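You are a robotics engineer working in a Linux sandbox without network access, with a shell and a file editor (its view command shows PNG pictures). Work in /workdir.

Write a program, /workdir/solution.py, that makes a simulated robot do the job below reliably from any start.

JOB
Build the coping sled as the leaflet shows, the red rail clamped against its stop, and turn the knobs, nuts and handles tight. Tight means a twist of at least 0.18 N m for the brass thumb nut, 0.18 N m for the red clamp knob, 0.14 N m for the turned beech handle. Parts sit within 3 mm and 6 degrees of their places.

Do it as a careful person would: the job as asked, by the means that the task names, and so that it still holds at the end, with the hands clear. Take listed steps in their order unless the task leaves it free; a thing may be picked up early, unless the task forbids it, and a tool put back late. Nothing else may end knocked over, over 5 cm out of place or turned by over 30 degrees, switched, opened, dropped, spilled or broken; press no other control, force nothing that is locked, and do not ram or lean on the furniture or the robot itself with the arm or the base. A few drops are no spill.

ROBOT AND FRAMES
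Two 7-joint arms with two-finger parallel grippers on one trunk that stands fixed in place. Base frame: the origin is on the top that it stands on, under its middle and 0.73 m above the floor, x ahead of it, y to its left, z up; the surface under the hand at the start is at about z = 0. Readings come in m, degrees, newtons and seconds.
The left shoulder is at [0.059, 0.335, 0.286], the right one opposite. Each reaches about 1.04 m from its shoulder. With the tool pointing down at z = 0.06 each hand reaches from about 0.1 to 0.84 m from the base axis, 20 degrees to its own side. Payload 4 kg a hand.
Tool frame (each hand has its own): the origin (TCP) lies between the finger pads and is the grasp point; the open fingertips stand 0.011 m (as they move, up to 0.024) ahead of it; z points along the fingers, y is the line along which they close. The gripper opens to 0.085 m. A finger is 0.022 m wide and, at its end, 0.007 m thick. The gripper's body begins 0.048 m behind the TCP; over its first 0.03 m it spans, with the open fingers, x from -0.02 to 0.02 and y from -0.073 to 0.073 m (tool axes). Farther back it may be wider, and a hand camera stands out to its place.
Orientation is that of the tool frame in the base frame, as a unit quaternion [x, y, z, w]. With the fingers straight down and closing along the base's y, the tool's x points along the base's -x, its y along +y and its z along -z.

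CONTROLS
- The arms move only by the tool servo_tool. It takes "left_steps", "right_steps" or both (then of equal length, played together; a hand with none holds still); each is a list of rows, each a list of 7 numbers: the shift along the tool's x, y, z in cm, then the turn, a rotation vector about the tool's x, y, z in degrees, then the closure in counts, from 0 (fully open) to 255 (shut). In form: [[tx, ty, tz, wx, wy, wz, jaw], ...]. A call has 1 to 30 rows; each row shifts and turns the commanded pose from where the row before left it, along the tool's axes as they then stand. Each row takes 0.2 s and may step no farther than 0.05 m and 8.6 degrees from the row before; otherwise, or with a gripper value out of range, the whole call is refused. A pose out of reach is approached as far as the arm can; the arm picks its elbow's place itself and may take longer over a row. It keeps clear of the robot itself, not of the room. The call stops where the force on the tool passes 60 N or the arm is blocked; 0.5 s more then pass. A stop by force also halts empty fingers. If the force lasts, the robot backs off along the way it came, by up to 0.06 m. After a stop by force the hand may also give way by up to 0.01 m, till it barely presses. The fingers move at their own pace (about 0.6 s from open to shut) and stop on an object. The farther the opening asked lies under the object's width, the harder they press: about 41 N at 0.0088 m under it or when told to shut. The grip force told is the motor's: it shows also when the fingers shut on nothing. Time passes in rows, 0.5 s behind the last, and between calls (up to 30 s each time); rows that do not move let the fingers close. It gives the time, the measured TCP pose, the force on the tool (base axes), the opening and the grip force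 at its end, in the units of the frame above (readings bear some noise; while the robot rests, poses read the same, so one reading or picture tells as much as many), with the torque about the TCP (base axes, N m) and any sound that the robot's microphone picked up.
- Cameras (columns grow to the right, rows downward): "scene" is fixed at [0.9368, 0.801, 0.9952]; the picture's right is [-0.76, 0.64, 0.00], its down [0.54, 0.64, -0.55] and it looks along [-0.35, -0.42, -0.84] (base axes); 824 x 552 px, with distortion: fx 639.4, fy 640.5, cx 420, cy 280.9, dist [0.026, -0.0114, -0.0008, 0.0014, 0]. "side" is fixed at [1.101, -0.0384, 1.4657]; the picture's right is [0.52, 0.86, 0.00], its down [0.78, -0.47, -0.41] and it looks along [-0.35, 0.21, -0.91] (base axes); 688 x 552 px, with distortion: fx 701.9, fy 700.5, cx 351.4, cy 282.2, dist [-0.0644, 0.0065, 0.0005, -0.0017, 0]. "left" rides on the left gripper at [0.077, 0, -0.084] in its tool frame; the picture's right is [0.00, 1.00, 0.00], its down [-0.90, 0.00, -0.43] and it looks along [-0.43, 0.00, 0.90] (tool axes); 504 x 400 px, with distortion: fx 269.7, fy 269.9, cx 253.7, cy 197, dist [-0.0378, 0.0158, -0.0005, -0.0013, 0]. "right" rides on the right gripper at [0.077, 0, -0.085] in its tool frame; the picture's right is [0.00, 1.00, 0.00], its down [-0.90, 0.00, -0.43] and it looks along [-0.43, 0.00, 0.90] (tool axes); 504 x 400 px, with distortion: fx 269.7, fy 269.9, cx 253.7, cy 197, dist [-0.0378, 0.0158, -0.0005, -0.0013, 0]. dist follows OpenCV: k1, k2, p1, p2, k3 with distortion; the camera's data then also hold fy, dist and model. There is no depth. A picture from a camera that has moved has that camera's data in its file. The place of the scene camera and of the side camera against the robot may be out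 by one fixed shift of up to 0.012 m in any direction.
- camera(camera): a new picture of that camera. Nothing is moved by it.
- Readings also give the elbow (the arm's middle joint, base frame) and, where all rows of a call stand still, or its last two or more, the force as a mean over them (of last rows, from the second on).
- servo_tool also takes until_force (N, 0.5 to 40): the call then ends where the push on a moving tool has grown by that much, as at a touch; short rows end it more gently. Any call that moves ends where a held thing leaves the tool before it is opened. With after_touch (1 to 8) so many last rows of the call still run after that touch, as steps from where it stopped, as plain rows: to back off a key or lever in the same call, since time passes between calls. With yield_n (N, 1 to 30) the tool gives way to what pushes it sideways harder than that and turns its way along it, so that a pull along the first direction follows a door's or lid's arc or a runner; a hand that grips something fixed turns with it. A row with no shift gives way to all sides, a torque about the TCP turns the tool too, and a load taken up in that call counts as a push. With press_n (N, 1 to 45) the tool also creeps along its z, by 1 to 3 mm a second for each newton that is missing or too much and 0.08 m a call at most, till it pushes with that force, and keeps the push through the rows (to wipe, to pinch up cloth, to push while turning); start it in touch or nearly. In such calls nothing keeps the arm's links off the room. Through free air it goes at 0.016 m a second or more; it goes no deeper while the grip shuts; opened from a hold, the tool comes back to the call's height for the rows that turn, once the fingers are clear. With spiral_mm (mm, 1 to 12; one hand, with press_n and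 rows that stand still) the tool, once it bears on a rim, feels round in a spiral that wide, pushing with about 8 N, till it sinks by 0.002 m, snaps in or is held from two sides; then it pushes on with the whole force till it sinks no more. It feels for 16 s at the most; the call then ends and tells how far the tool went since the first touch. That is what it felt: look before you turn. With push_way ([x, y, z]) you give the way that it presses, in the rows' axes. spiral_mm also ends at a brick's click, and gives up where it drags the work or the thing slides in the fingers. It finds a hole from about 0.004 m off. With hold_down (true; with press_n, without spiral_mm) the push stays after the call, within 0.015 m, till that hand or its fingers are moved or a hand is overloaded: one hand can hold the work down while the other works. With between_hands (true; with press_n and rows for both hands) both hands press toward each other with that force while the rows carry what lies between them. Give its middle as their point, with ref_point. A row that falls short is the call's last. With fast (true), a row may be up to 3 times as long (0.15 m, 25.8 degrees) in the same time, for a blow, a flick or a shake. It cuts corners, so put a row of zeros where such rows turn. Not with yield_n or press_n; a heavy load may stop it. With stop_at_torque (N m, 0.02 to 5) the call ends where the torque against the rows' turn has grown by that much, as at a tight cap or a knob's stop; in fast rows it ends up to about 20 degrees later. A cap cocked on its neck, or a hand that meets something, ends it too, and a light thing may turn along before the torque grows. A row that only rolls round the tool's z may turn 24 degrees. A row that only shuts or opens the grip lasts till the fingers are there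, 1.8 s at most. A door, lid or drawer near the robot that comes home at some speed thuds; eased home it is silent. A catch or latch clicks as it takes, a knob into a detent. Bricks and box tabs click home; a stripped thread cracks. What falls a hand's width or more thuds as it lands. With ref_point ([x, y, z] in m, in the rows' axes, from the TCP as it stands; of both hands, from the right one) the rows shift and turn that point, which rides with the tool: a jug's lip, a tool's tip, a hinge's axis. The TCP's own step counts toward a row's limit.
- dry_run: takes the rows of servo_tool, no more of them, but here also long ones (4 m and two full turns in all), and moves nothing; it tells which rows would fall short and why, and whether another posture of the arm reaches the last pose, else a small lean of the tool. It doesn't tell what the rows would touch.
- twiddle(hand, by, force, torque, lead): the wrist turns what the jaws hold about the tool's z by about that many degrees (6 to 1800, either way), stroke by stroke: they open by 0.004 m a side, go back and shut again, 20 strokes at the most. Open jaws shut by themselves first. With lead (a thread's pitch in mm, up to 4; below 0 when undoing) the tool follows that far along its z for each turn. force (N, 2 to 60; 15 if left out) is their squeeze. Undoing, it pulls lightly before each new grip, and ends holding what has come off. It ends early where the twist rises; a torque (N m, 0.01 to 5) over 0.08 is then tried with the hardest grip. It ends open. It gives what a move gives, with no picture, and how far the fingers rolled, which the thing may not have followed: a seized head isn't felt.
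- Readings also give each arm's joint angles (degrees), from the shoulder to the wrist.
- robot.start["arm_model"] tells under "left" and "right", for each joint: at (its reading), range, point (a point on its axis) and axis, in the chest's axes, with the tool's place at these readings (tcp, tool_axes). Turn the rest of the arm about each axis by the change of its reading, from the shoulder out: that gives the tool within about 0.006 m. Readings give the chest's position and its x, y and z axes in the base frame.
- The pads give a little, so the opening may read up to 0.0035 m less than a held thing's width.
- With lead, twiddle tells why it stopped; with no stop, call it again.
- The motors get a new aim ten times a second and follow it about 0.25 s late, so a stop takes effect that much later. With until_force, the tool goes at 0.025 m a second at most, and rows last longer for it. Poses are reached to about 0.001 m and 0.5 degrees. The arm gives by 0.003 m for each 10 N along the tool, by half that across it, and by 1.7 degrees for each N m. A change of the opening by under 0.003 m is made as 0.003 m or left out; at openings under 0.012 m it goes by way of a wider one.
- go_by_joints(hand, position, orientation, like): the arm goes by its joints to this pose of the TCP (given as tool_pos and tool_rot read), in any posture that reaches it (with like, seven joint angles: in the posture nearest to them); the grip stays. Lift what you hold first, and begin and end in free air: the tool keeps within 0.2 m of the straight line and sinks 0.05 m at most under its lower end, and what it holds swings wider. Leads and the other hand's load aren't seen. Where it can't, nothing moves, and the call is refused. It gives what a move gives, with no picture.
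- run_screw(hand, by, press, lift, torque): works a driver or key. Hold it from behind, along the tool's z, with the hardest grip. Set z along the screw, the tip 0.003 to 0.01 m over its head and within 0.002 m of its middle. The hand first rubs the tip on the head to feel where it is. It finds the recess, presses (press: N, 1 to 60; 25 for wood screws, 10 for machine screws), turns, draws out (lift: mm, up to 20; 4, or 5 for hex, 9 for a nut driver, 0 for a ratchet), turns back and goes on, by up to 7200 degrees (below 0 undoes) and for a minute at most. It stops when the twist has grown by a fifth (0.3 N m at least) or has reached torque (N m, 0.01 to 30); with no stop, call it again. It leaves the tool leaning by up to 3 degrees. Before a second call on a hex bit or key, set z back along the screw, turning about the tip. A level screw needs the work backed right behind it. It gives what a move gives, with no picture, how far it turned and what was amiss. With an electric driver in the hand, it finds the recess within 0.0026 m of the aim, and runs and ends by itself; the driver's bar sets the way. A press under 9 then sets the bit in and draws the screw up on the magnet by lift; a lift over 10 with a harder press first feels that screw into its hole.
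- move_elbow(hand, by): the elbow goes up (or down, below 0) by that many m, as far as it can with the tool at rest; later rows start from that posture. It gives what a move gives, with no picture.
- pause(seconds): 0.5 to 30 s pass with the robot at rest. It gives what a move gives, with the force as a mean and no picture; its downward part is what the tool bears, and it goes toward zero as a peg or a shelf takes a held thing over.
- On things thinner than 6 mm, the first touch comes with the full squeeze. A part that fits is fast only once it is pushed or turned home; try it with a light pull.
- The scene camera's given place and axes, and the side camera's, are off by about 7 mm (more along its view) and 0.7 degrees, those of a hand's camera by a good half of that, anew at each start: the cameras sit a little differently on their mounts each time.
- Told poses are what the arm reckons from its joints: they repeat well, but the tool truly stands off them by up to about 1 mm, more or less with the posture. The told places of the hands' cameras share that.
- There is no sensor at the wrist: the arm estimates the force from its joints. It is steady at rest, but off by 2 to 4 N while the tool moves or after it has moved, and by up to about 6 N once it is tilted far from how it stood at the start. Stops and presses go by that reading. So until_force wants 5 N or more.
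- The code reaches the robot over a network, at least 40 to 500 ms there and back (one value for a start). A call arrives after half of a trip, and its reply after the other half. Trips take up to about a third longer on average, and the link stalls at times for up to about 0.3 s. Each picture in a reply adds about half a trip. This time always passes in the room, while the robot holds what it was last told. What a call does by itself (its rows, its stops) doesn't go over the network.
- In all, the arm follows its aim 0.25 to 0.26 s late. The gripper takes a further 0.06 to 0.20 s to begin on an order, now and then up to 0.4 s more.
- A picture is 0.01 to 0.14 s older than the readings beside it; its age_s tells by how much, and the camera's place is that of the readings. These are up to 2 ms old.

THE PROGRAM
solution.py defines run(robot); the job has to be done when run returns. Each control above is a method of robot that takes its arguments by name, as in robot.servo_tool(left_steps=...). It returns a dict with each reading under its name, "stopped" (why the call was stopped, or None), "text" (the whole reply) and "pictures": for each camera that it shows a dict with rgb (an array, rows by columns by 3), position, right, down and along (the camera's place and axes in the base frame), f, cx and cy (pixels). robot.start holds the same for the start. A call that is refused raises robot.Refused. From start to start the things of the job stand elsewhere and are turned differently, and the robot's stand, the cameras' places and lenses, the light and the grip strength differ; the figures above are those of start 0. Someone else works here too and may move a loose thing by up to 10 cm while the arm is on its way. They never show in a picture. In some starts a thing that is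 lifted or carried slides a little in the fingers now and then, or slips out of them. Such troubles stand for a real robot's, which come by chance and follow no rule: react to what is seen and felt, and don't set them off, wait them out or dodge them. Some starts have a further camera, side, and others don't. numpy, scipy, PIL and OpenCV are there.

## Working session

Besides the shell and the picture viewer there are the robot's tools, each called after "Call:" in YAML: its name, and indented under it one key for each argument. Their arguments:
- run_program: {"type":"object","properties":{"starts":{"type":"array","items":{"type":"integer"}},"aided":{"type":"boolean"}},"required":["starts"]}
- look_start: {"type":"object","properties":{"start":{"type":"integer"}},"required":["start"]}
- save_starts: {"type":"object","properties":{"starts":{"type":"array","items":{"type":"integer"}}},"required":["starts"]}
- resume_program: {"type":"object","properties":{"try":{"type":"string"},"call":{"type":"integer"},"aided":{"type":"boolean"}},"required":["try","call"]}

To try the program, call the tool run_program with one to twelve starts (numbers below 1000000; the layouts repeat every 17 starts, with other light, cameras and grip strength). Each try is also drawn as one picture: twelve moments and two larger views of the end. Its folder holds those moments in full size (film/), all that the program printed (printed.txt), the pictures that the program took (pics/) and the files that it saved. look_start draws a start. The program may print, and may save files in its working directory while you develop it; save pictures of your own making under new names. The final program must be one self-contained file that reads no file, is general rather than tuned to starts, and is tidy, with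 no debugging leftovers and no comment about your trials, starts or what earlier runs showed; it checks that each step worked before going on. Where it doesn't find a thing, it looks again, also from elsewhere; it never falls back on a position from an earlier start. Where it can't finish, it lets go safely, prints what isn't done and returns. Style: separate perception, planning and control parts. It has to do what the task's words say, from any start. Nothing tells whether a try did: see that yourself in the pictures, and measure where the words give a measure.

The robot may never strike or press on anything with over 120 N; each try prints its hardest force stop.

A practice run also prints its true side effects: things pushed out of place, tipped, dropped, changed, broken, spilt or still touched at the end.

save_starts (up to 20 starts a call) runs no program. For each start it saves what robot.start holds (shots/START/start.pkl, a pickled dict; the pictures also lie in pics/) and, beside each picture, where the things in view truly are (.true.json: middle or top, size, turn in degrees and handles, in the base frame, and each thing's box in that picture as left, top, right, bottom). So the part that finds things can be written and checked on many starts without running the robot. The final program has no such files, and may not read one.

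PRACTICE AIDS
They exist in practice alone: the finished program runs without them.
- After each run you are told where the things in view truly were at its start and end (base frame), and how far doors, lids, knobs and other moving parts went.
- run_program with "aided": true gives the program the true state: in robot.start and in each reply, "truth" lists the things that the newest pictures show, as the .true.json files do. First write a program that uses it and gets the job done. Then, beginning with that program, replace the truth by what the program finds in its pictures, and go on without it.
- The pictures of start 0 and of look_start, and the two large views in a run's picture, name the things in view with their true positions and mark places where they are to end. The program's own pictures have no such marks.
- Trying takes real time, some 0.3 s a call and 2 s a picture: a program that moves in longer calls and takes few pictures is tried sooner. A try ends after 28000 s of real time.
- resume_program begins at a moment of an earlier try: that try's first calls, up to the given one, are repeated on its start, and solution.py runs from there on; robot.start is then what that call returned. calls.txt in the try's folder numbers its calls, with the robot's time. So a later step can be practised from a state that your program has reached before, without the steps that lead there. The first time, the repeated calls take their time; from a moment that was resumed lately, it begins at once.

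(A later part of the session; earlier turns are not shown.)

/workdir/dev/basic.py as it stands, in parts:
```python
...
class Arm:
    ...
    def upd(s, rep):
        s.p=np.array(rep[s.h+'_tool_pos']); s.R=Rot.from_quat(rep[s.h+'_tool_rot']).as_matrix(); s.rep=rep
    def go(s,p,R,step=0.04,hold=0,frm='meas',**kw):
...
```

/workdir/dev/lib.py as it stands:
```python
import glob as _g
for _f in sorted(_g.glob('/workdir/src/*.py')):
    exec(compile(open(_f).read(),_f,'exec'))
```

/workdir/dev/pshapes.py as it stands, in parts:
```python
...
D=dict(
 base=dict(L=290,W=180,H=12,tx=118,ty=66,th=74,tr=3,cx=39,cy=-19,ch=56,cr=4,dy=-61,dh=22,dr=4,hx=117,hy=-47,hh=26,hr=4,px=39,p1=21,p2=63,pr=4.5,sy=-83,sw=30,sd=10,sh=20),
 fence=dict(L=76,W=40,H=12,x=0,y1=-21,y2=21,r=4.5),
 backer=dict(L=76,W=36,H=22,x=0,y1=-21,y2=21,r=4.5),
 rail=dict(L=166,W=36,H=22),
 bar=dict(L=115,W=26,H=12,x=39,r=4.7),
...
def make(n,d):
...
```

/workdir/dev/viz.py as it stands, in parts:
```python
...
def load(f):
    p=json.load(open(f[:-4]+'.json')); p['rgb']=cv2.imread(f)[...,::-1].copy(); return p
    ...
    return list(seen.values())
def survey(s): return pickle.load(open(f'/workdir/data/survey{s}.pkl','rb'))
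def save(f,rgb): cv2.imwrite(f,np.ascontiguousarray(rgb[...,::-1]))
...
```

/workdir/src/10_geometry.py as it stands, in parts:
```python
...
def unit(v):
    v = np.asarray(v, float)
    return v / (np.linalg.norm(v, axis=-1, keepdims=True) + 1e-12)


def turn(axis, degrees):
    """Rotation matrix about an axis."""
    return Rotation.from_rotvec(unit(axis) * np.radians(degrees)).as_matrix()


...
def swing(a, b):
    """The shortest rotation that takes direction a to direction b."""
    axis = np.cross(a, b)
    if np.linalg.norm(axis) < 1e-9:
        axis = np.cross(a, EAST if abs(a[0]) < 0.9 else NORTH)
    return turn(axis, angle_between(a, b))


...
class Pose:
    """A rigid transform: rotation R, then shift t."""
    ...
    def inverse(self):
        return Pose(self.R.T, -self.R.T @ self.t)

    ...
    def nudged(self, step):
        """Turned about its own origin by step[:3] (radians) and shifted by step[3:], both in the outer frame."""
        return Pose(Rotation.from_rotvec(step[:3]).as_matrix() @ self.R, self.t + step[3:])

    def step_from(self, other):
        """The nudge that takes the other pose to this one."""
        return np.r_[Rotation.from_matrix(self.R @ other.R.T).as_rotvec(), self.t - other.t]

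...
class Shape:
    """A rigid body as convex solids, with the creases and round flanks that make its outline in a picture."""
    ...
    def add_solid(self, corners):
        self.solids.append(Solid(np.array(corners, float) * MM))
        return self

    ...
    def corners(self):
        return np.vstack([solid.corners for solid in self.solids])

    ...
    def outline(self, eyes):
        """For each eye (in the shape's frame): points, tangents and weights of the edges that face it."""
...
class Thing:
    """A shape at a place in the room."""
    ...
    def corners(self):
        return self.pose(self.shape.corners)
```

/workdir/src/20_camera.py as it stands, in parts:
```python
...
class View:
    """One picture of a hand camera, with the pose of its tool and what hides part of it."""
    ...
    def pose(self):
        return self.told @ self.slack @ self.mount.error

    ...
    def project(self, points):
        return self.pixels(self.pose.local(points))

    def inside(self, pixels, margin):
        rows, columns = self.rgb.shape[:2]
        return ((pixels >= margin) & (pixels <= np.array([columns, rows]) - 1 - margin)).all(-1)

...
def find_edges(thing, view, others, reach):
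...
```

View /tmp/a.png

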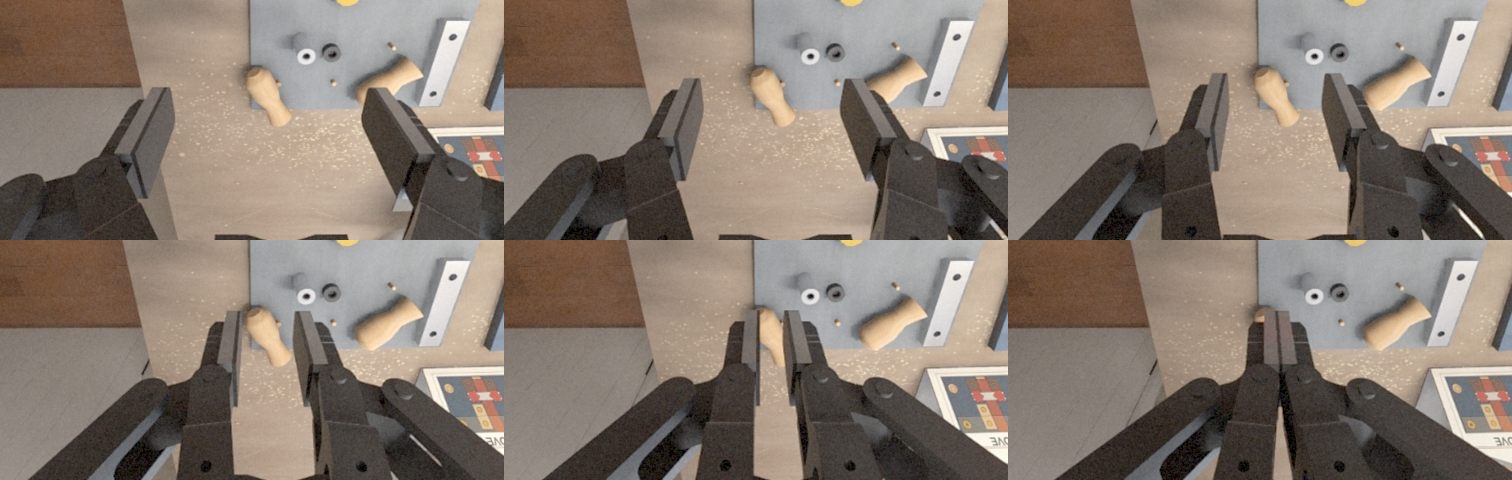

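```bash
cd /workdir; cat > src/12_hand.py <<'E'

FULL_OPENING = 0.085
PAD_LENGTH = 0.0375


def fingertip(width):
    """How far the fingertips stand ahead of the TCP at this opening."""
    return 0.011 + np.sqrt(0.0575 ** 2 - (0.037 - (FULL_OPENING - width) / 2) ** 2) - 0.044


def finger_shape(width):
    """The pads and their linkages in the tool's frame."""
    inner, tip = width / 2 / MM, fingertip(width) / MM
    shape = Shape(spacing=2.0)
    for side in (-1, 1):
        shape.box((22, 7, 37.5), (0, side * (inner + 3.5), tip - 18.75))
        back = [(inner + 7, tip - 1), (inner + 12, tip - 18), (inner + 15, tip - 36), (inner + 7, tip - 37)]
        link = [(inner + 2, tip - 39), (inner + 15, tip - 36), (inner + 32, tip - 46), (inner + 33, tip - 54),
                (70, -82), (66, -93), (7, -80)]
        for section, half in ((back, 7.5), (link, 19.5)):
            shape.add_solid([(x, side * y, z) for y, z in section for x in (-half, half)])
    return shape.add_solid(list(itertools.product((-31, 31), (-38, 38), (-64, -100))))

E
cat > src/22_fit.py <<'E'

class Mount:
    """Where a hand's camera sits on its tool: as told, and the error that the pictures show."""

    def __init__(self, told):
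        self.told, self.error = told, Pose()


def blind_spots(view, margin=3):
    """The pixels that the hand itself covers."""
    mask = np.zeros(view.rgb.shape[:2], np.uint8)
    camera = view.mount.told @ view.mount.error
    for solid in finger_shape(view.width).solids:
        local = camera.local(solid.corners)
        pixels = local[:, :2] / np.maximum(local[:, 2:], 0.005) * view.focal + view.middle
        cv2.fillConvexPoly(mask, cv2.convexHull(pixels.round().astype(np.int32)), 1)
    return cv2.dilate(mask, np.ones((2 * margin + 1,) * 2, np.uint8)) > 0


def fingers_in(view):
    return Thing("fingers", finger_shape(view.width), view.told @ view.slack @ view.mount.told.inverse())


def fit(thing, views, others=(), prior=None, reaches=(5, 3, 2, 2, 1.5)):
    """Moves a thing until its outline lies on the edges in the views. The prior gives (rows, misses) for a pose."""
    for reach in reaches:
        normal, right = np.diag([30.0] * 3 + [3e4] * 3), np.zeros(6)
        for view in views:
            edges = find_edges(thing, view, others, reach)
            rows, weights = edges.rows(thing.pose.t), edges.weights(0.7 * reach)
            normal += rows.T @ (rows * weights[:, None])
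            right += rows.T @ (edges.offsets * weights)
        if prior:
            rows, misses = prior(thing.pose)
            normal += rows.T @ rows
            right += rows.T @ misses
        thing = thing.at(thing.pose.nudged(np.linalg.solve(normal, right)))
    return thing

E
cat > dev/draw.py <<'E'
from lib import *
import pickle, json, glob
def overlay(view,things,scale=2,others=None,gain=1.0,crop=None,label=False,tick=False):
    im=cv2.resize(np.clip(view.rgb*gain,0,255).astype(np.uint8),None,fx=scale,fy=scale,interpolation=cv2.INTER_CUBIC)
    for t in things:
        e=find_edges(t,view,[o for o in (things if others is None else others) if o is not t and o.name!='fingers' and t.name!='fingers'],2)
        uv=(view.project(e.points)+0.5)*scale-0.5
        good=e.clearness*np.exp(-e.offsets**2/2)
        for (u,v),g in zip(uv,good): cv2.circle(im,(int(round(u*8)),int(round(v*8))),8,(0,255,0) if g>0.4 else (255,0,255),-1,cv2.LINE_AA,3)
        if label and len(uv): cv2.putText(im,f'{t.name[:4]}{t.score:.2f}',(int(uv[:,0].min()),int(uv[:,1].min())-3),0,0.4,(255,255,0),1)
    if crop is not None: im=im[int(crop[1]*scale):int(crop[3]*scale),int(crop[0]*scale):int(crop[2]*scale)]
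    return im
def patch(view,things,centre,half=40,scale=3,gain=1.0,others=None):
    im=overlay(view,things,scale,others=others,gain=gain); u,v=(view.project(centre)*scale).astype(int); h=half*scale
    im=cv2.copyMakeBorder(im,h,h,h,h,0); u=int(np.clip(u,0,504*scale)); v=int(np.clip(v,0,400*scale))
    return im[v:v+2*h,u:u+2*h]
def tile(ims,cols):
    ims=list(ims); h=max(i.shape[0] for i in ims); w=max(i.shape[1] for i in ims)
    ims=[cv2.copyMakeBorder(i,0,h-i.shape[0],0,w-i.shape[1],0) for i in ims]
    while len(ims)%cols: ims.append(np.zeros_like(ims[0]))
    return np.vstack([np.hstack(ims[k:k+cols]) for k in range(0,len(ims),cols)])
def save(f,rgb): cv2.imwrite(f,np.ascontiguousarray(rgb[...,::-1]))
def truth(s):
    seen={}
    for f in glob.glob(f'/workdir/shots/{s%17}/pics/*.true.json'):
        for t in json.load(open(f))['things']: seen[(t['name'],tuple(t['centre']))]=t
    return list(seen.values())
def tool_of(h,r): return Pose(Rotation.from_quat(r[h+'_tool_rot']).as_matrix(),r[h+'_tool_pos'])
def load_views(s,extra=()):
    S=pickle.load(open(f'/workdir/data/survey{s}.pkl','rb'))
    for f in extra: S=S+pickle.load(open(f,'rb'))
    mounts={}; views=[]
    for h,p,r in S:
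        v=View(p,None,r[h+'_width']); v.hand=h
        if h not in mounts: mounts[h]=Mount(tool_of(h,r).inverse()@v.told)
        v.mount=mounts[h]; v.blind=np.zeros(v.rgb.shape[:2],bool); views.append(v)
    return views,mounts
E
cat > dev/t1.py <<'E'
from draw import *
def finger_cal(views):
    m=views[0].mount
    def total(reach):
        return sum((e.clearness*e.expected*np.exp(-e.offsets**2/(2*(reach/2)**2))).sum() for e in [find_edges(fingers_in(v),v,[],reach) for v in views[:3]])
    best=[]
    f=[fingers_in(v) for v in views]
    for d in itertools.product(np.arange(-8,8.1,2),np.arange(-8,8.1,2),(-5,0,5)):
        m.error=Pose(t=np.array(d)*MM)
        best.append((sum((e.clearness*e.expected*np.exp(-e.offsets**2/8)).sum() for e in [find_edges(a,v,[],3) for a,v in zip(f[:3],views)]),d))
    m.error=Pose(t=np.array(max(best)[1])*MM)
    for reach in (4,3,2,2,1.5,1.5):
        N=np.diag([1/0.007**2]*3+[1/0.004**2]*3); b=-N@m.error.step_from(Pose())
        for a,v in zip(f,views):
            e=find_edges(a,v,[],reach); J=-e.rows(v.pose.t); J=np.hstack([J[:,:3]@v.told.R,J[:,3:]@v.told.R]); w=e.weights(0.7*reach)/len(views)
            N+=J.T@(J*w[:,None]); b+=J.T@(e.offsets*w)
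        m.error=m.error.nudged(np.linalg.solve(N,b))
if __name__=='__main__':
    views,mounts=load_views(6,['/workdir/data/close6.pkl'])
    finger_cal([v for v in views if v.hand=='left'][1:10]); print(mounts['left'].error.step_from(Pose())*1000)
    ims=[]
    for i in (17+14,17+16,17+17,17+19):
        v=views[i]; v.rgb=(255*(v.rgb/255.)**0.55).astype(np.uint8); im=overlay(v,[fingers_in(v)],2); m=cv2.resize(blind_spots(v,0).astype(np.uint8),None,fx=2,fy=2)
        cv2.drawContours(im,cv2.findContours(m,cv2.RETR_LIST,1)[0],-1,(255,255,0),1); ims.append(im[420:,100:])
    save('/tmp/a.png',tile(ims,2))
E
cd dev; time python3 t1.py
```

```text
[ 0.34645952 -3.26862237 -2.39367248 -5.58576135 -1.50091294 -0.51380486]
real	0m1.556s
user	0m1.612s
sys	0m0.137s
```

View /tmp/a.png

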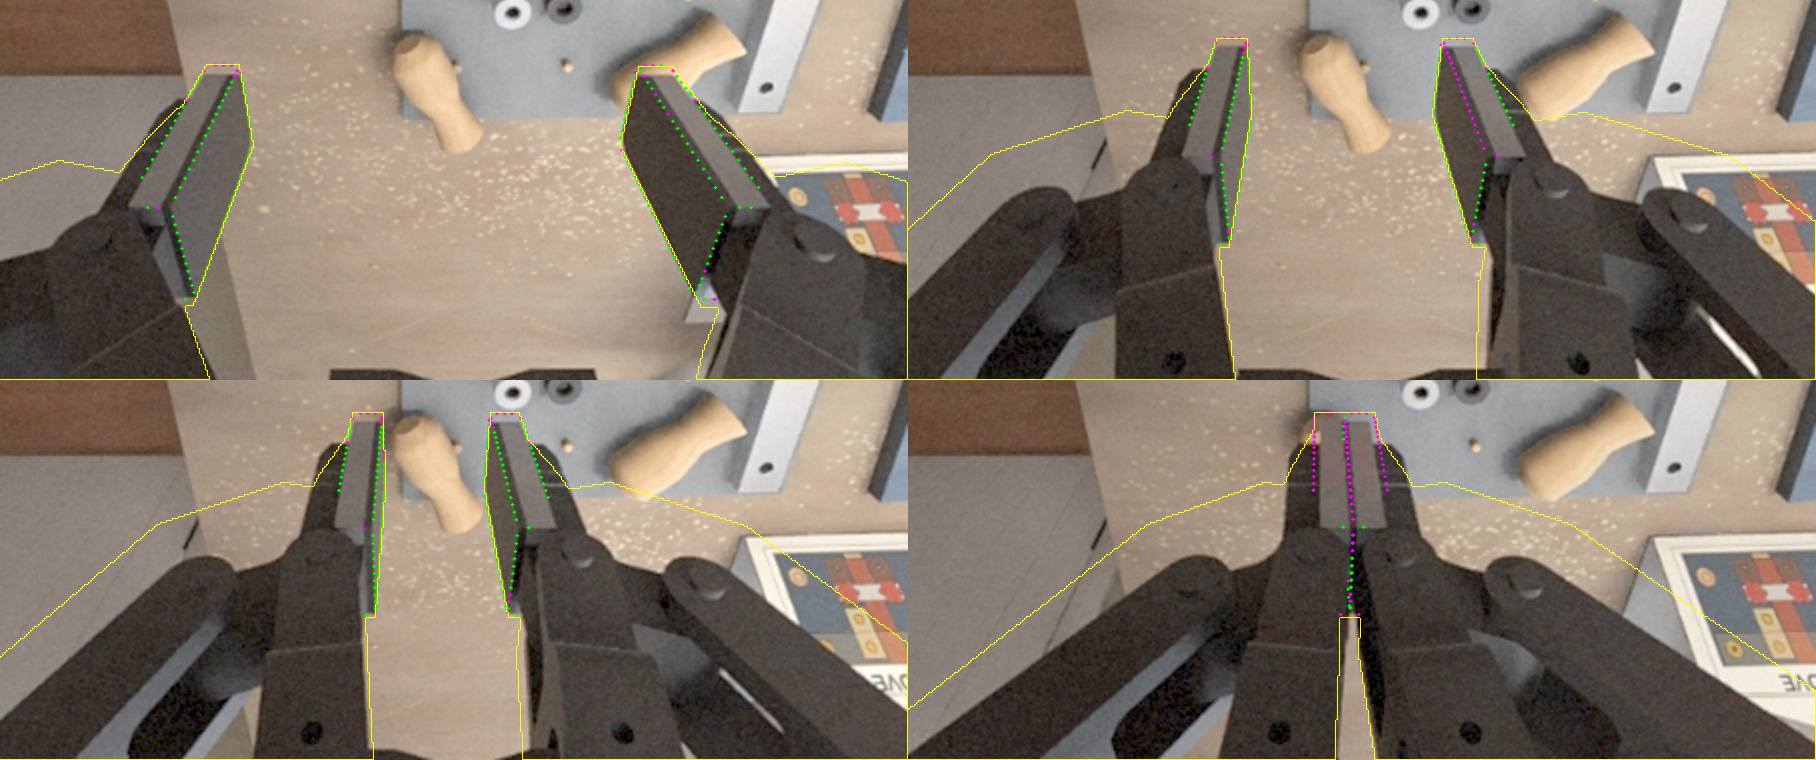

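```bash
cd /workdir/dev; python3 - <<'E'
import re
s=open('/workdir/src/12_hand.py').read()
a=s.index('def finger_shape')
s=s[:a]+'''def finger_shape(width, pad=(22, 7, 37.5), ahead=0.0, gap=0.0):
    """The pads and their linkages in the tool's frame."""
    inner, tip = width / 2 / MM + gap, fingertip(width) / MM + ahead
    shape = Shape(spacing=2.0)
    for side in (-1, 1):
        shape.box(pad, (0, side * (inner + pad[1] / 2), tip - pad[2] / 2))
        back = [(inner + 7, tip - 1), (inner + 12, tip - 10), (inner + 15, tip - 38), (inner + 7, tip - 38)]
        inner_link = [(inner + 2, tip - 40), (inner + 13, tip - 40), (inner + 16, tip - 50), (20, -82), (6, -80)]
        outer_link = [(inner + 13, tip - 40), (inner + 30, tip - 47), (inner + 33, tip - 56), (70, -90), (20, -85)]
        for section, half in ((back, 7.5), (inner_link, 19.5), (outer_link, 14)):
            shape.add_solid([(x, side * y, z) for y, z in section for x in (-half, half)])
    return shape.add_solid(list(itertools.product((-31, 31), (-38, 38), (-64, -100))))

'''
open('/workdir/src/12_hand.py','w').write(s)
E
cat > dims.py <<'E'
from draw import *
from pshapes import D, make
from t1 import finger_cal
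import sys,os
NAME={'sled base':'base','amber visor':'visor','red trial rail':'rail','pine backer block':'backer','clamp bar':'bar','walnut fence block':'fence','yellow locking peg':'peg','black collar':'collar','visor pillar':'pillar','nylon washer':'washer','brass thumb nut':'nut'}
D['fingers']=dict(px=22,py=7,pz=37.5,ahead=0,gap=0)
if os.path.exists('dims.json'):
    for k,v in json.load(open('dims.json')).items(): D[k].update(v)
def fmake(w,d): return finger_shape(w,(d['px'],d['py'],d['pz']),d['ahead'],d['gap'])
def initial(s):
    T=truth(s); out=[]
    for t in T:
        n=NAME[t['name']]
        if t['tilt']>2: continue
        c=np.array(t['centre']); 
        if n=='base': c[2]=0
        out.append(Thing(n,None,Pose(turn(UP,t['yaw']),c)))
    w=sorted([t for t in T if t['name']=='nylon washer'],key=lambda t:t['centre'][0])
    R=turn(UP,w[0]['yaw']-90); out.append(Thing('lmat',None,Pose(R,np.array(w[0]['centre'])*[1,1,0]+R@[-0.057,0.036,0])))
    t=[t for t in T if t['name']=='amber visor'][0]; R=turn(UP,t['yaw']+180)
    out.append(Thing('rmat',None,Pose(R,np.array(t['centre'])*[1,1,0]+R@[0,0.096,0])))
    return out
KEYS=[(n,k) for n in D for k in D[n]]
def shapes():
    S={};dS={}
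    for n in D:
        mk=(lambda d:fmake(0.0851,d)) if n=='fingers' else (lambda d,n=n:make(n,d))
        S[n]=mk(D[n]); dS[n]={}
        for k in D[n]:
            for h in (0.01,-0.01):
                q=mk({**D[n],k:D[n][k]+h})
                if len(q.creases)==len(S[n].creases) and len(q.flanks)==len(S[n].flanks): dS[n][k]=(q,h); break
    return S,dS
def step(views,mounts,things,S,dS,reach,want_dims):
    hands=list(mounts); nv=len(views); n0=12+6*nv; n1=n0+6*len(things); n=n1+len(KEYS)
    N=np.zeros((n,n)); b=np.zeros(n); stats={}
    for t in things: t.shape=S[t.name]
    for vi,v in enumerate(views):
        mi=6*hands.index(v.hand); v.blind=np.zeros(v.rgb.shape[:2],bool)
        items=[]
        if v.width>0.084:
            f=fingers_in(v); f.shape=S['fingers']; items.append((-1,f,find_edges(f,v,[],reach)))
        v.blind=blind_spots(v)
        items+=[(ti,t,find_edges(t,v,[o for o in things if o is not t],reach)) for ti,t in enumerate(things) if v.inside(v.project(t.pose.t),-150)]
        for ti,t,e in items:
            if not len(e.offsets): continue
            Jc=-e.rows(v.pose.t); Jc=np.hstack([Jc[:,:3]@v.told.R,Jc[:,3:]@v.told.R]); w=e.weights(0.6*reach)*(0.3 if ti<0 else 1)
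            J=[Jc]; idx=list(range(mi,mi+6))
            if ti>=0: J+=[Jc,e.rows(t.pose.t)]; idx+=list(range(12+6*vi,18+6*vi))+list(range(n0+6*ti,n0+6*ti+6))
            if want_dims:
                eye=t.pose.local(v.pose.t)[None]; p0=t.shape.outline(eye)[0][0][e.index]
                for k,(q,h) in dS[t.name].items():
                    J.append((((q.outline(eye)[0][0][e.index]-p0)@t.pose.R.T/h*e.gradients).sum(1))[:,None]); idx.append(n1+KEYS.index((t.name,k)))
            J=np.hstack(J); N[np.ix_(idx,idx)]+=J.T@(J*w[:,None]); b[idx]+=J.T@(e.offsets*w)
            st=stats.setdefault(t.name,[0,0,0]); st[0]+=(w*e.offsets**2).sum(); st[1]+=w.sum(); st[2]+=e.expected.sum()
    def prior(i,sig,cur): N[i:i+6,i:i+6]+=np.diag(1/np.array(sig)**2); b[i:i+6]-=cur/np.array(sig)**2
    for k,h in enumerate(hands): prior(6*k,[0.007]*3+[0.004]*3,mounts[h].error.step_from(Pose()))
    for vi,v in enumerate(views): prior(12+6*vi,[0.0006]*3+[0.0003]*3,v.slack.step_from(Pose()))
    for ti,t in enumerate(things):
        cur=np.zeros(6); sig=[0.1]*3+[0.01]*3
        if t.pose.tilt<4 and getattr(t,'flat',True): cur[:2]=Rotation.from_matrix(swing(UP,t.pose.axis)).as_rotvec()[:2]; sig[:2]=[0.0003]*2
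        if t.name in('base','lmat','rmat'): cur[5]=t.pose.t[2]; sig[5]=0.00005
        prior(n0+6*ti,sig,cur)
    A=N[:n1,:n1]; x=np.linalg.solve(A,np.c_[b[:n1],N[:n1,n1:]])
    for k,h in enumerate(hands): mounts[h].error=mounts[h].error.nudged(x[6*k:6*k+6,0])
    for vi,v in enumerate(views): v.slack=v.slack.nudged(x[12+6*vi:18+6*vi,0])
    for ti,t in enumerate(things): t.pose=t.pose.nudged(x[n0+6*ti:n0+6*ti+6,0])
    return N[n1:,n1:]-N[n1:,:n1]@x[:,1:], b[n1:]-N[n1:,:n1]@x[:,0], stats
def load(s):
    views,mounts=load_views(s,['/workdir/data/close6.pkl'] if s==6 else [])
    f=f'/workdir/data/state{s}.pkl'
    if os.path.exists(f):
        st=pickle.load(open(f,'rb'))
        for h in mounts: mounts[h].error=Pose(*st['m'][h])
        for v,p in zip(views,st['v']): v.slack=Pose(*p)
        return views,mounts,[Thing(n,None,Pose(R,t)) for n,R,t in st['t']],False
    for h in mounts: finger_cal([v for v in views if v.hand==h][1:7])
    return views,mounts,initial(s),True
def store(s,views,mounts,things):
    pickle.dump(dict(m={h:(m.error.R,m.error.t) for h,m in mounts.items()},v=[(v.slack.R,v.slack.t) for v in views],t=[(t.name,t.pose.R,t.pose.t) for t in things]),open(f'/workdir/data/state{s}.pkl','wb'))
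def work(a):
    s,reach=a
    S,dS=shapes(); views,mounts,things,new=load(s)
    if new:
        for r in (6,5,4,3): step(views,mounts,things,S,dS,r,False)
    out=step(views,mounts,things,S,dS,reach,True); store(s,views,mounts,things); return out
if __name__=='__main__':
    from multiprocessing import Pool
    starts=eval(sys.argv[1])
    for reach in eval(sys.argv[2]):
        with Pool(2) as P: res=P.map(work,[(s,reach) for s in starts])
        N=sum(r[0] for r in res)+np.eye(len(KEYS))*20; d=np.linalg.solve(N,sum(r[1] for r in res)).clip(-2.5,2.5)
        for (n,k),x in zip(KEYS,d): D[n][k]=round(D[n][k]+x,3)
        json.dump(D,open('dims.json','w'))
    for n in D:
        st=np.sum([r[2].get(n,[0,0,0]) for r in res],0)
        if st[1]: print(n,f'rms {np.sqrt(st[0]/st[1]):.2f} seen {st[1]/st[2]:.2f}',' '.join(f'{k}={v:.1f}' for k,v in D[n].items()))
E
export OMP_NUM_THREADS=1 OPENBLAS_NUM_THREADS=1; time python3 dims.py "[0,2,4,6,7,11]" "[4,4,3,3,2,2]"
```

```text
base rms 0.37 seen 0.69 L=289.4 W=179.6 H=12.1 tx=115.0 ty=65.8 th=74.0 tr=2.5 cx=38.5 cy=-20.1 ch=55.8 cr=3.4 dy=-62.1 dh=21.3 dr=3.3 hx=115.1 hy=-47.9 hh=23.6 hr=2.9 px=38.5 p1=22.1 p2=64.1 pr=4.1 sy=-82.2 sw=31.5 sd=9.6 sh=22.2
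fence rms 0.23 seen 0.80 L=75.9 W=39.9 H=11.5 x=0.0 y1=-21.0 y2=21.0 r=4.0
backer rms 0.22 seen 0.83 L=76.0 W=36.1 H=21.5 x=-0.0 y1=-21.0 y2=21.0 r=4.0
rail rms 0.20 seen 0.85 L=166.1 W=36.2 H=20.3
bar rms 0.26 seen 0.79 L=115.2 W=26.0 H=11.3 x=38.5 r=4.2
visor rms 0.26 seen 0.73 L=279.9 W=47.6 H=7.6 x=115.0 y=0.0 r=3.5
collar rms 0.28 seen 0.75 R=10.0 H=9.5 r=4.6
pillar rms 0.32 seen 0.63 R=8.9 H=40.0 r=3.4
washer rms 0.26 seen 0.83 R=10.0 H=4.8 r=3.8
nut rms 0.23 seen 0.79 R=13.1 H=16.0 T=10.9 hub=7.0 r=2.8
peg rms 0.28 seen 0.71 R=7.7 H=41.4 T=12.2 r=3.8
lmat rms 0.30 seen 0.63 L=309.6 W=249.6 H=8.3
rmat rms 0.35 seen 0.69 L=309.6 W=249.1 H=8.3 hx=-109.9 hy1=99.7 hy2=49.7 hs=21.9 hh=40.6 hr=4.2
fingers rms 0.22 seen 0.21 px=21.8 py=6.6 pz=37.3 ahead=0.2 gap=0.1
real	0m34.076s
user	1m0.738s
sys	0m1.104s
```

```bash
cd /workdir/dev; export OMP_NUM_THREADS=1 OPENBLAS_NUM_THREADS=1; python3 dims.py "range(17)" "[3,2,2,1.5]"; cat > t2.py <<'E'
from dims import *
S,dS=shapes(); views,mounts,things,_=load(6)
for t in things: t.shape=S[t.name]
base=[t for t in things if t.name=='base'][0]
ims=[]
for at in [(38.5,-20,40),(-38.5,-62,15),(115,-48,18),(115,66,55),(38.5,22,12)]:
    P=base.pose(np.array(at)*MM); c=[]
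    for v in views[17+8:17+14]:
        v.blind=blind_spots(v); uv=v.project(P)
        if v.inside(uv,20) and not v.blind[int(uv[1]),int(uv[0])]: c.append((np.linalg.norm(v.pose.t-P)/max(0.3,np.linalg.norm(unit(v.pose.t-P)[:2])),v))
    c.sort(key=lambda a:a[0])
    for _,v in c[:2]: ims.append(patch(v,[],P,30,5,1.3))
save('/tmp/a.png',tile(ims,5))
sl=np.array([v.slack.step_from(Pose()) for s in range(17) for v in load(s)[0]]); print(sl.std(0)*1000)
er=np.array([m.error.step_from(Pose()) for s in range(17) for m in load(s)[1].values()]); print(er.std(0)*1000,er.mean(0)*1000,np.abs(er).max(0)*1000)
d=[]
for s in range(17):
    th=load(s)[2]; I=initial(s)
    d+=[(a.pose.t-b.pose.t)*1000 for a,b in zip(th,I) if 'mat' not in a.name]
d=np.array(d); print(d.mean(0),np.median(np.abs(d),0)*1.48,(np.abs(d).max(1)>2).sum(),len(d))
E
python3 t2.py
```

```text
base rms 0.32 seen 0.62 L=289.4 W=179.5 H=12.0 tx=115.0 ty=65.9 th=73.8 tr=2.5 cx=38.5 cy=-20.1 ch=55.6 cr=3.5 dy=-62.1 dh=21.1 dr=3.5 hx=115.1 hy=-48.0 hh=23.6 hr=2.9 px=38.5 p1=22.0 p2=64.1 pr=4.0 sy=-82.1 sw=31.6 sd=9.7 sh=22.2
fence rms 0.21 seen 0.76 L=75.9 W=39.8 H=11.5 x=0.0 y1=-21.0 y2=21.0 r=4.0
backer rms 0.20 seen 0.79 L=76.1 W=36.1 H=21.5 x=-0.0 y1=-21.0 y2=21.0 r=4.0
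rail rms 0.19 seen 0.80 L=166.1 W=36.2 H=20.2
bar rms 0.24 seen 0.74 L=115.2 W=26.1 H=11.3 x=38.5 r=4.1
visor rms 0.23 seen 0.71 L=279.8 W=47.6 H=7.6 x=115.0 y=0.0 r=3.4
collar rms 0.25 seen 0.71 R=9.9 H=9.5 r=4.5
pillar rms 0.29 seen 0.57 R=9.0 H=40.1 r=3.4
washer rms 0.23 seen 0.79 R=10.1 H=4.6 r=3.8
nut rms 0.22 seen 0.75 R=13.1 H=16.0 T=10.9 hub=7.0 r=2.7
peg rms 0.25 seen 0.66 R=7.7 H=40.9 T=12.2 r=3.8
lmat rms 0.28 seen 0.56 L=309.5 W=249.6 H=8.2
rmat rms 0.25 seen 0.69 L=309.8 W=249.3 H=8.2 hx=-109.8 hy1=99.8 hy2=49.8 hs=22.0 hh=40.6 hr=4.1
fingers rms 0.22 seen 0.20 px=21.8 py=6.6 pz=37.3 ahead=0.2 gap=0.1
[0.29453316 0.30160729 0.23337444 0.21000286 0.2046168  0.2361835 ]
[4.44586366 4.28285092 3.79169779 2.50114686 2.63304903 4.83611218] [-1.94274593  0.35183313 -1.03370232  0.39574229  0.26171382 -0.64356411] [12.49412202  9.43526418  9.00205444  5.71173905  5.33586734 10.2575044 ]
[-0.29076086  0.07515239 -0.35607965] [0.93735089 0.6696056  0.63296851] 10 242
```

View /tmp/a.png

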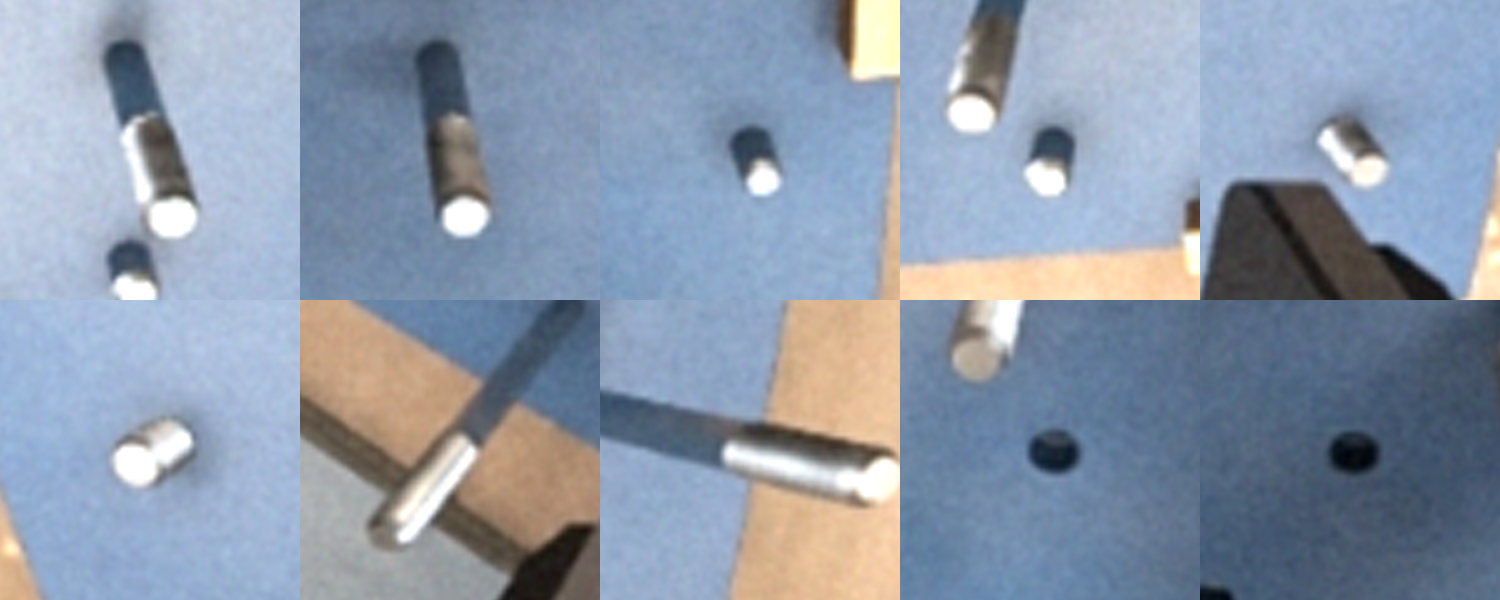

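```bash
cd /workdir
cd dev; cat > t3.py <<'E'
from dims import *
S,dS=shapes()
rows=[]
rng=np.random.default_rng(0)
for s in range(17):
    views,mounts,things,_=load(s)
    for t in things: t.shape=S[t.name]
    for vi,v in enumerate(views[2:17]):
        v.blind=blind_spots(v); ids=np.full(v.rgb.shape[:2],-1,np.int16)
        tb=np.array([[0.36,-0.33,0],[0.73,-0.33,0],[0.73,0.7,0],[0.36,0.7,0]]); g=np.stack(np.meshgrid(np.arange(.36,.73,.002),np.arange(-.33,.7,.002),[0]),-1).reshape(-1,3)
        uv=v.project(g); uv=uv[v.inside(uv,1)&(v.pose.local(g)[:,2]>0.05)].round().astype(int); ids[uv[:,1],uv[:,0]]=100; ids=cv2.dilate(ids,np.ones((3,3)))
        for i in sorted(range(len(things)),key=lambda i:things[i].corners[:,2].min()):
            t=things[i]
            if not v.inside(v.project(t.pose.t),-150): continue
            for k,so in enumerate(t.shape.solids):
                main=k==0
                cv2.fillConvexPoly(ids,cv2.convexHull(v.project(t.pose(so.corners)).round().astype(np.int32)),i if main else 99)
        ids[v.blind]=-1
        for i in list(range(len(things)))+[100]:
            m=cv2.erode((ids==i).astype(np.uint8),np.ones((3,3)))>0
            if m.sum()>30:
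                px=v.smooth[m]; rows.append((s,v.hand,vi,'table' if i==100 else things[i].name,np.median(px,0),px[rng.integers(len(px),size=40)]))
pickle.dump(rows,open('/tmp/col.pkl','wb'))
E
python3 t3.py; python3 - <<'E'
import pickle,numpy as np,cv2
rows=pickle.load(open('/tmp/col.pkl','rb'))
ref={}
for s,h,vi,n,m,px in rows:
    if 'mat' in n: ref.setdefault((s,h),[]).append(np.log(m+8))
ref={k:np.median(v,0) for k,v in ref.items()}
names=sorted({r[3] for r in rows}); ims=[]
def feat(l): return np.stack([l[...,0]-l[...,1],l[...,1]-l[...,2],l.mean(-1)],-1)
print('ref',np.std([feat(v) for v in ref.values()],0),np.mean([feat(v) for v in ref.values()],0))
for n in names:
    F=np.vstack([feat(np.log(r[5]+8)-ref[r[0],r[1]]) for r in rows if r[3]==n]); M=np.array([feat(np.log(r[4]+8)-ref[r[0],r[1]]) for r in rows if r[3]==n])
    print(n.ljust(8),np.round(np.percentile(M,[2,50,98],axis=0).T,2).tolist())
E
```

```text
ref [0.04630728 0.04818124 0.14349484] [0.02467726 0.02465696 4.8003364 ]
backer   [[-0.04, 0.14, 0.21], [0.15, 0.3, 0.35], [-0.37, 0.47, 0.69]]
bar      [[-0.07, 0.05, 0.12], [-0.05, 0.05, 0.12], [-0.44, 0.42, 0.78]]
base     [[-0.25, -0.14, -0.03], [-0.23, -0.16, -0.07], [-0.52, -0.03, 0.29]]
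collar   [[0.01, 0.06, 0.1], [0.0, 0.05, 0.09], [-1.22, -0.74, -0.16]]
fence    [[0.31, 0.38, 0.43], [0.23, 0.3, 0.36], [-0.67, -0.2, 0.09]]
lmat     [[-0.04, -0.0, 0.04], [-0.02, -0.0, 0.03], [-0.13, -0.01, 0.09]]
nut      [[-0.06, 0.3, 0.37], [0.09, 1.0, 1.12], [-1.1, -0.44, 0.54]]
peg      [[-0.08, 0.17, 0.31], [0.23, 0.8, 1.67], [0.02, 0.31, 0.61]]
pillar   [[-0.04, 0.02, 0.17], [-0.02, 0.01, 0.19], [-0.43, -0.17, 0.54]]
rail     [[0.18, 0.74, 0.84], [0.14, 0.38, 0.46], [-1.56, -0.13, 0.08]]
rmat     [[-0.03, -0.0, 0.04], [-0.02, -0.0, 0.02], [-0.1, 0.01, 0.35]]
table    [[0.14, 0.2, 0.25], [0.14, 0.21, 0.24], [-0.19, 0.03, 0.27]]
visor    [[0.21, 0.33, 0.39], [0.15, 0.55, 0.57], [-1.59, 0.02, 0.3]]
washer   [[-0.07, 0.02, 0.09], [-0.04, 0.06, 0.11], [0.44, 0.61, 0.81]]
```

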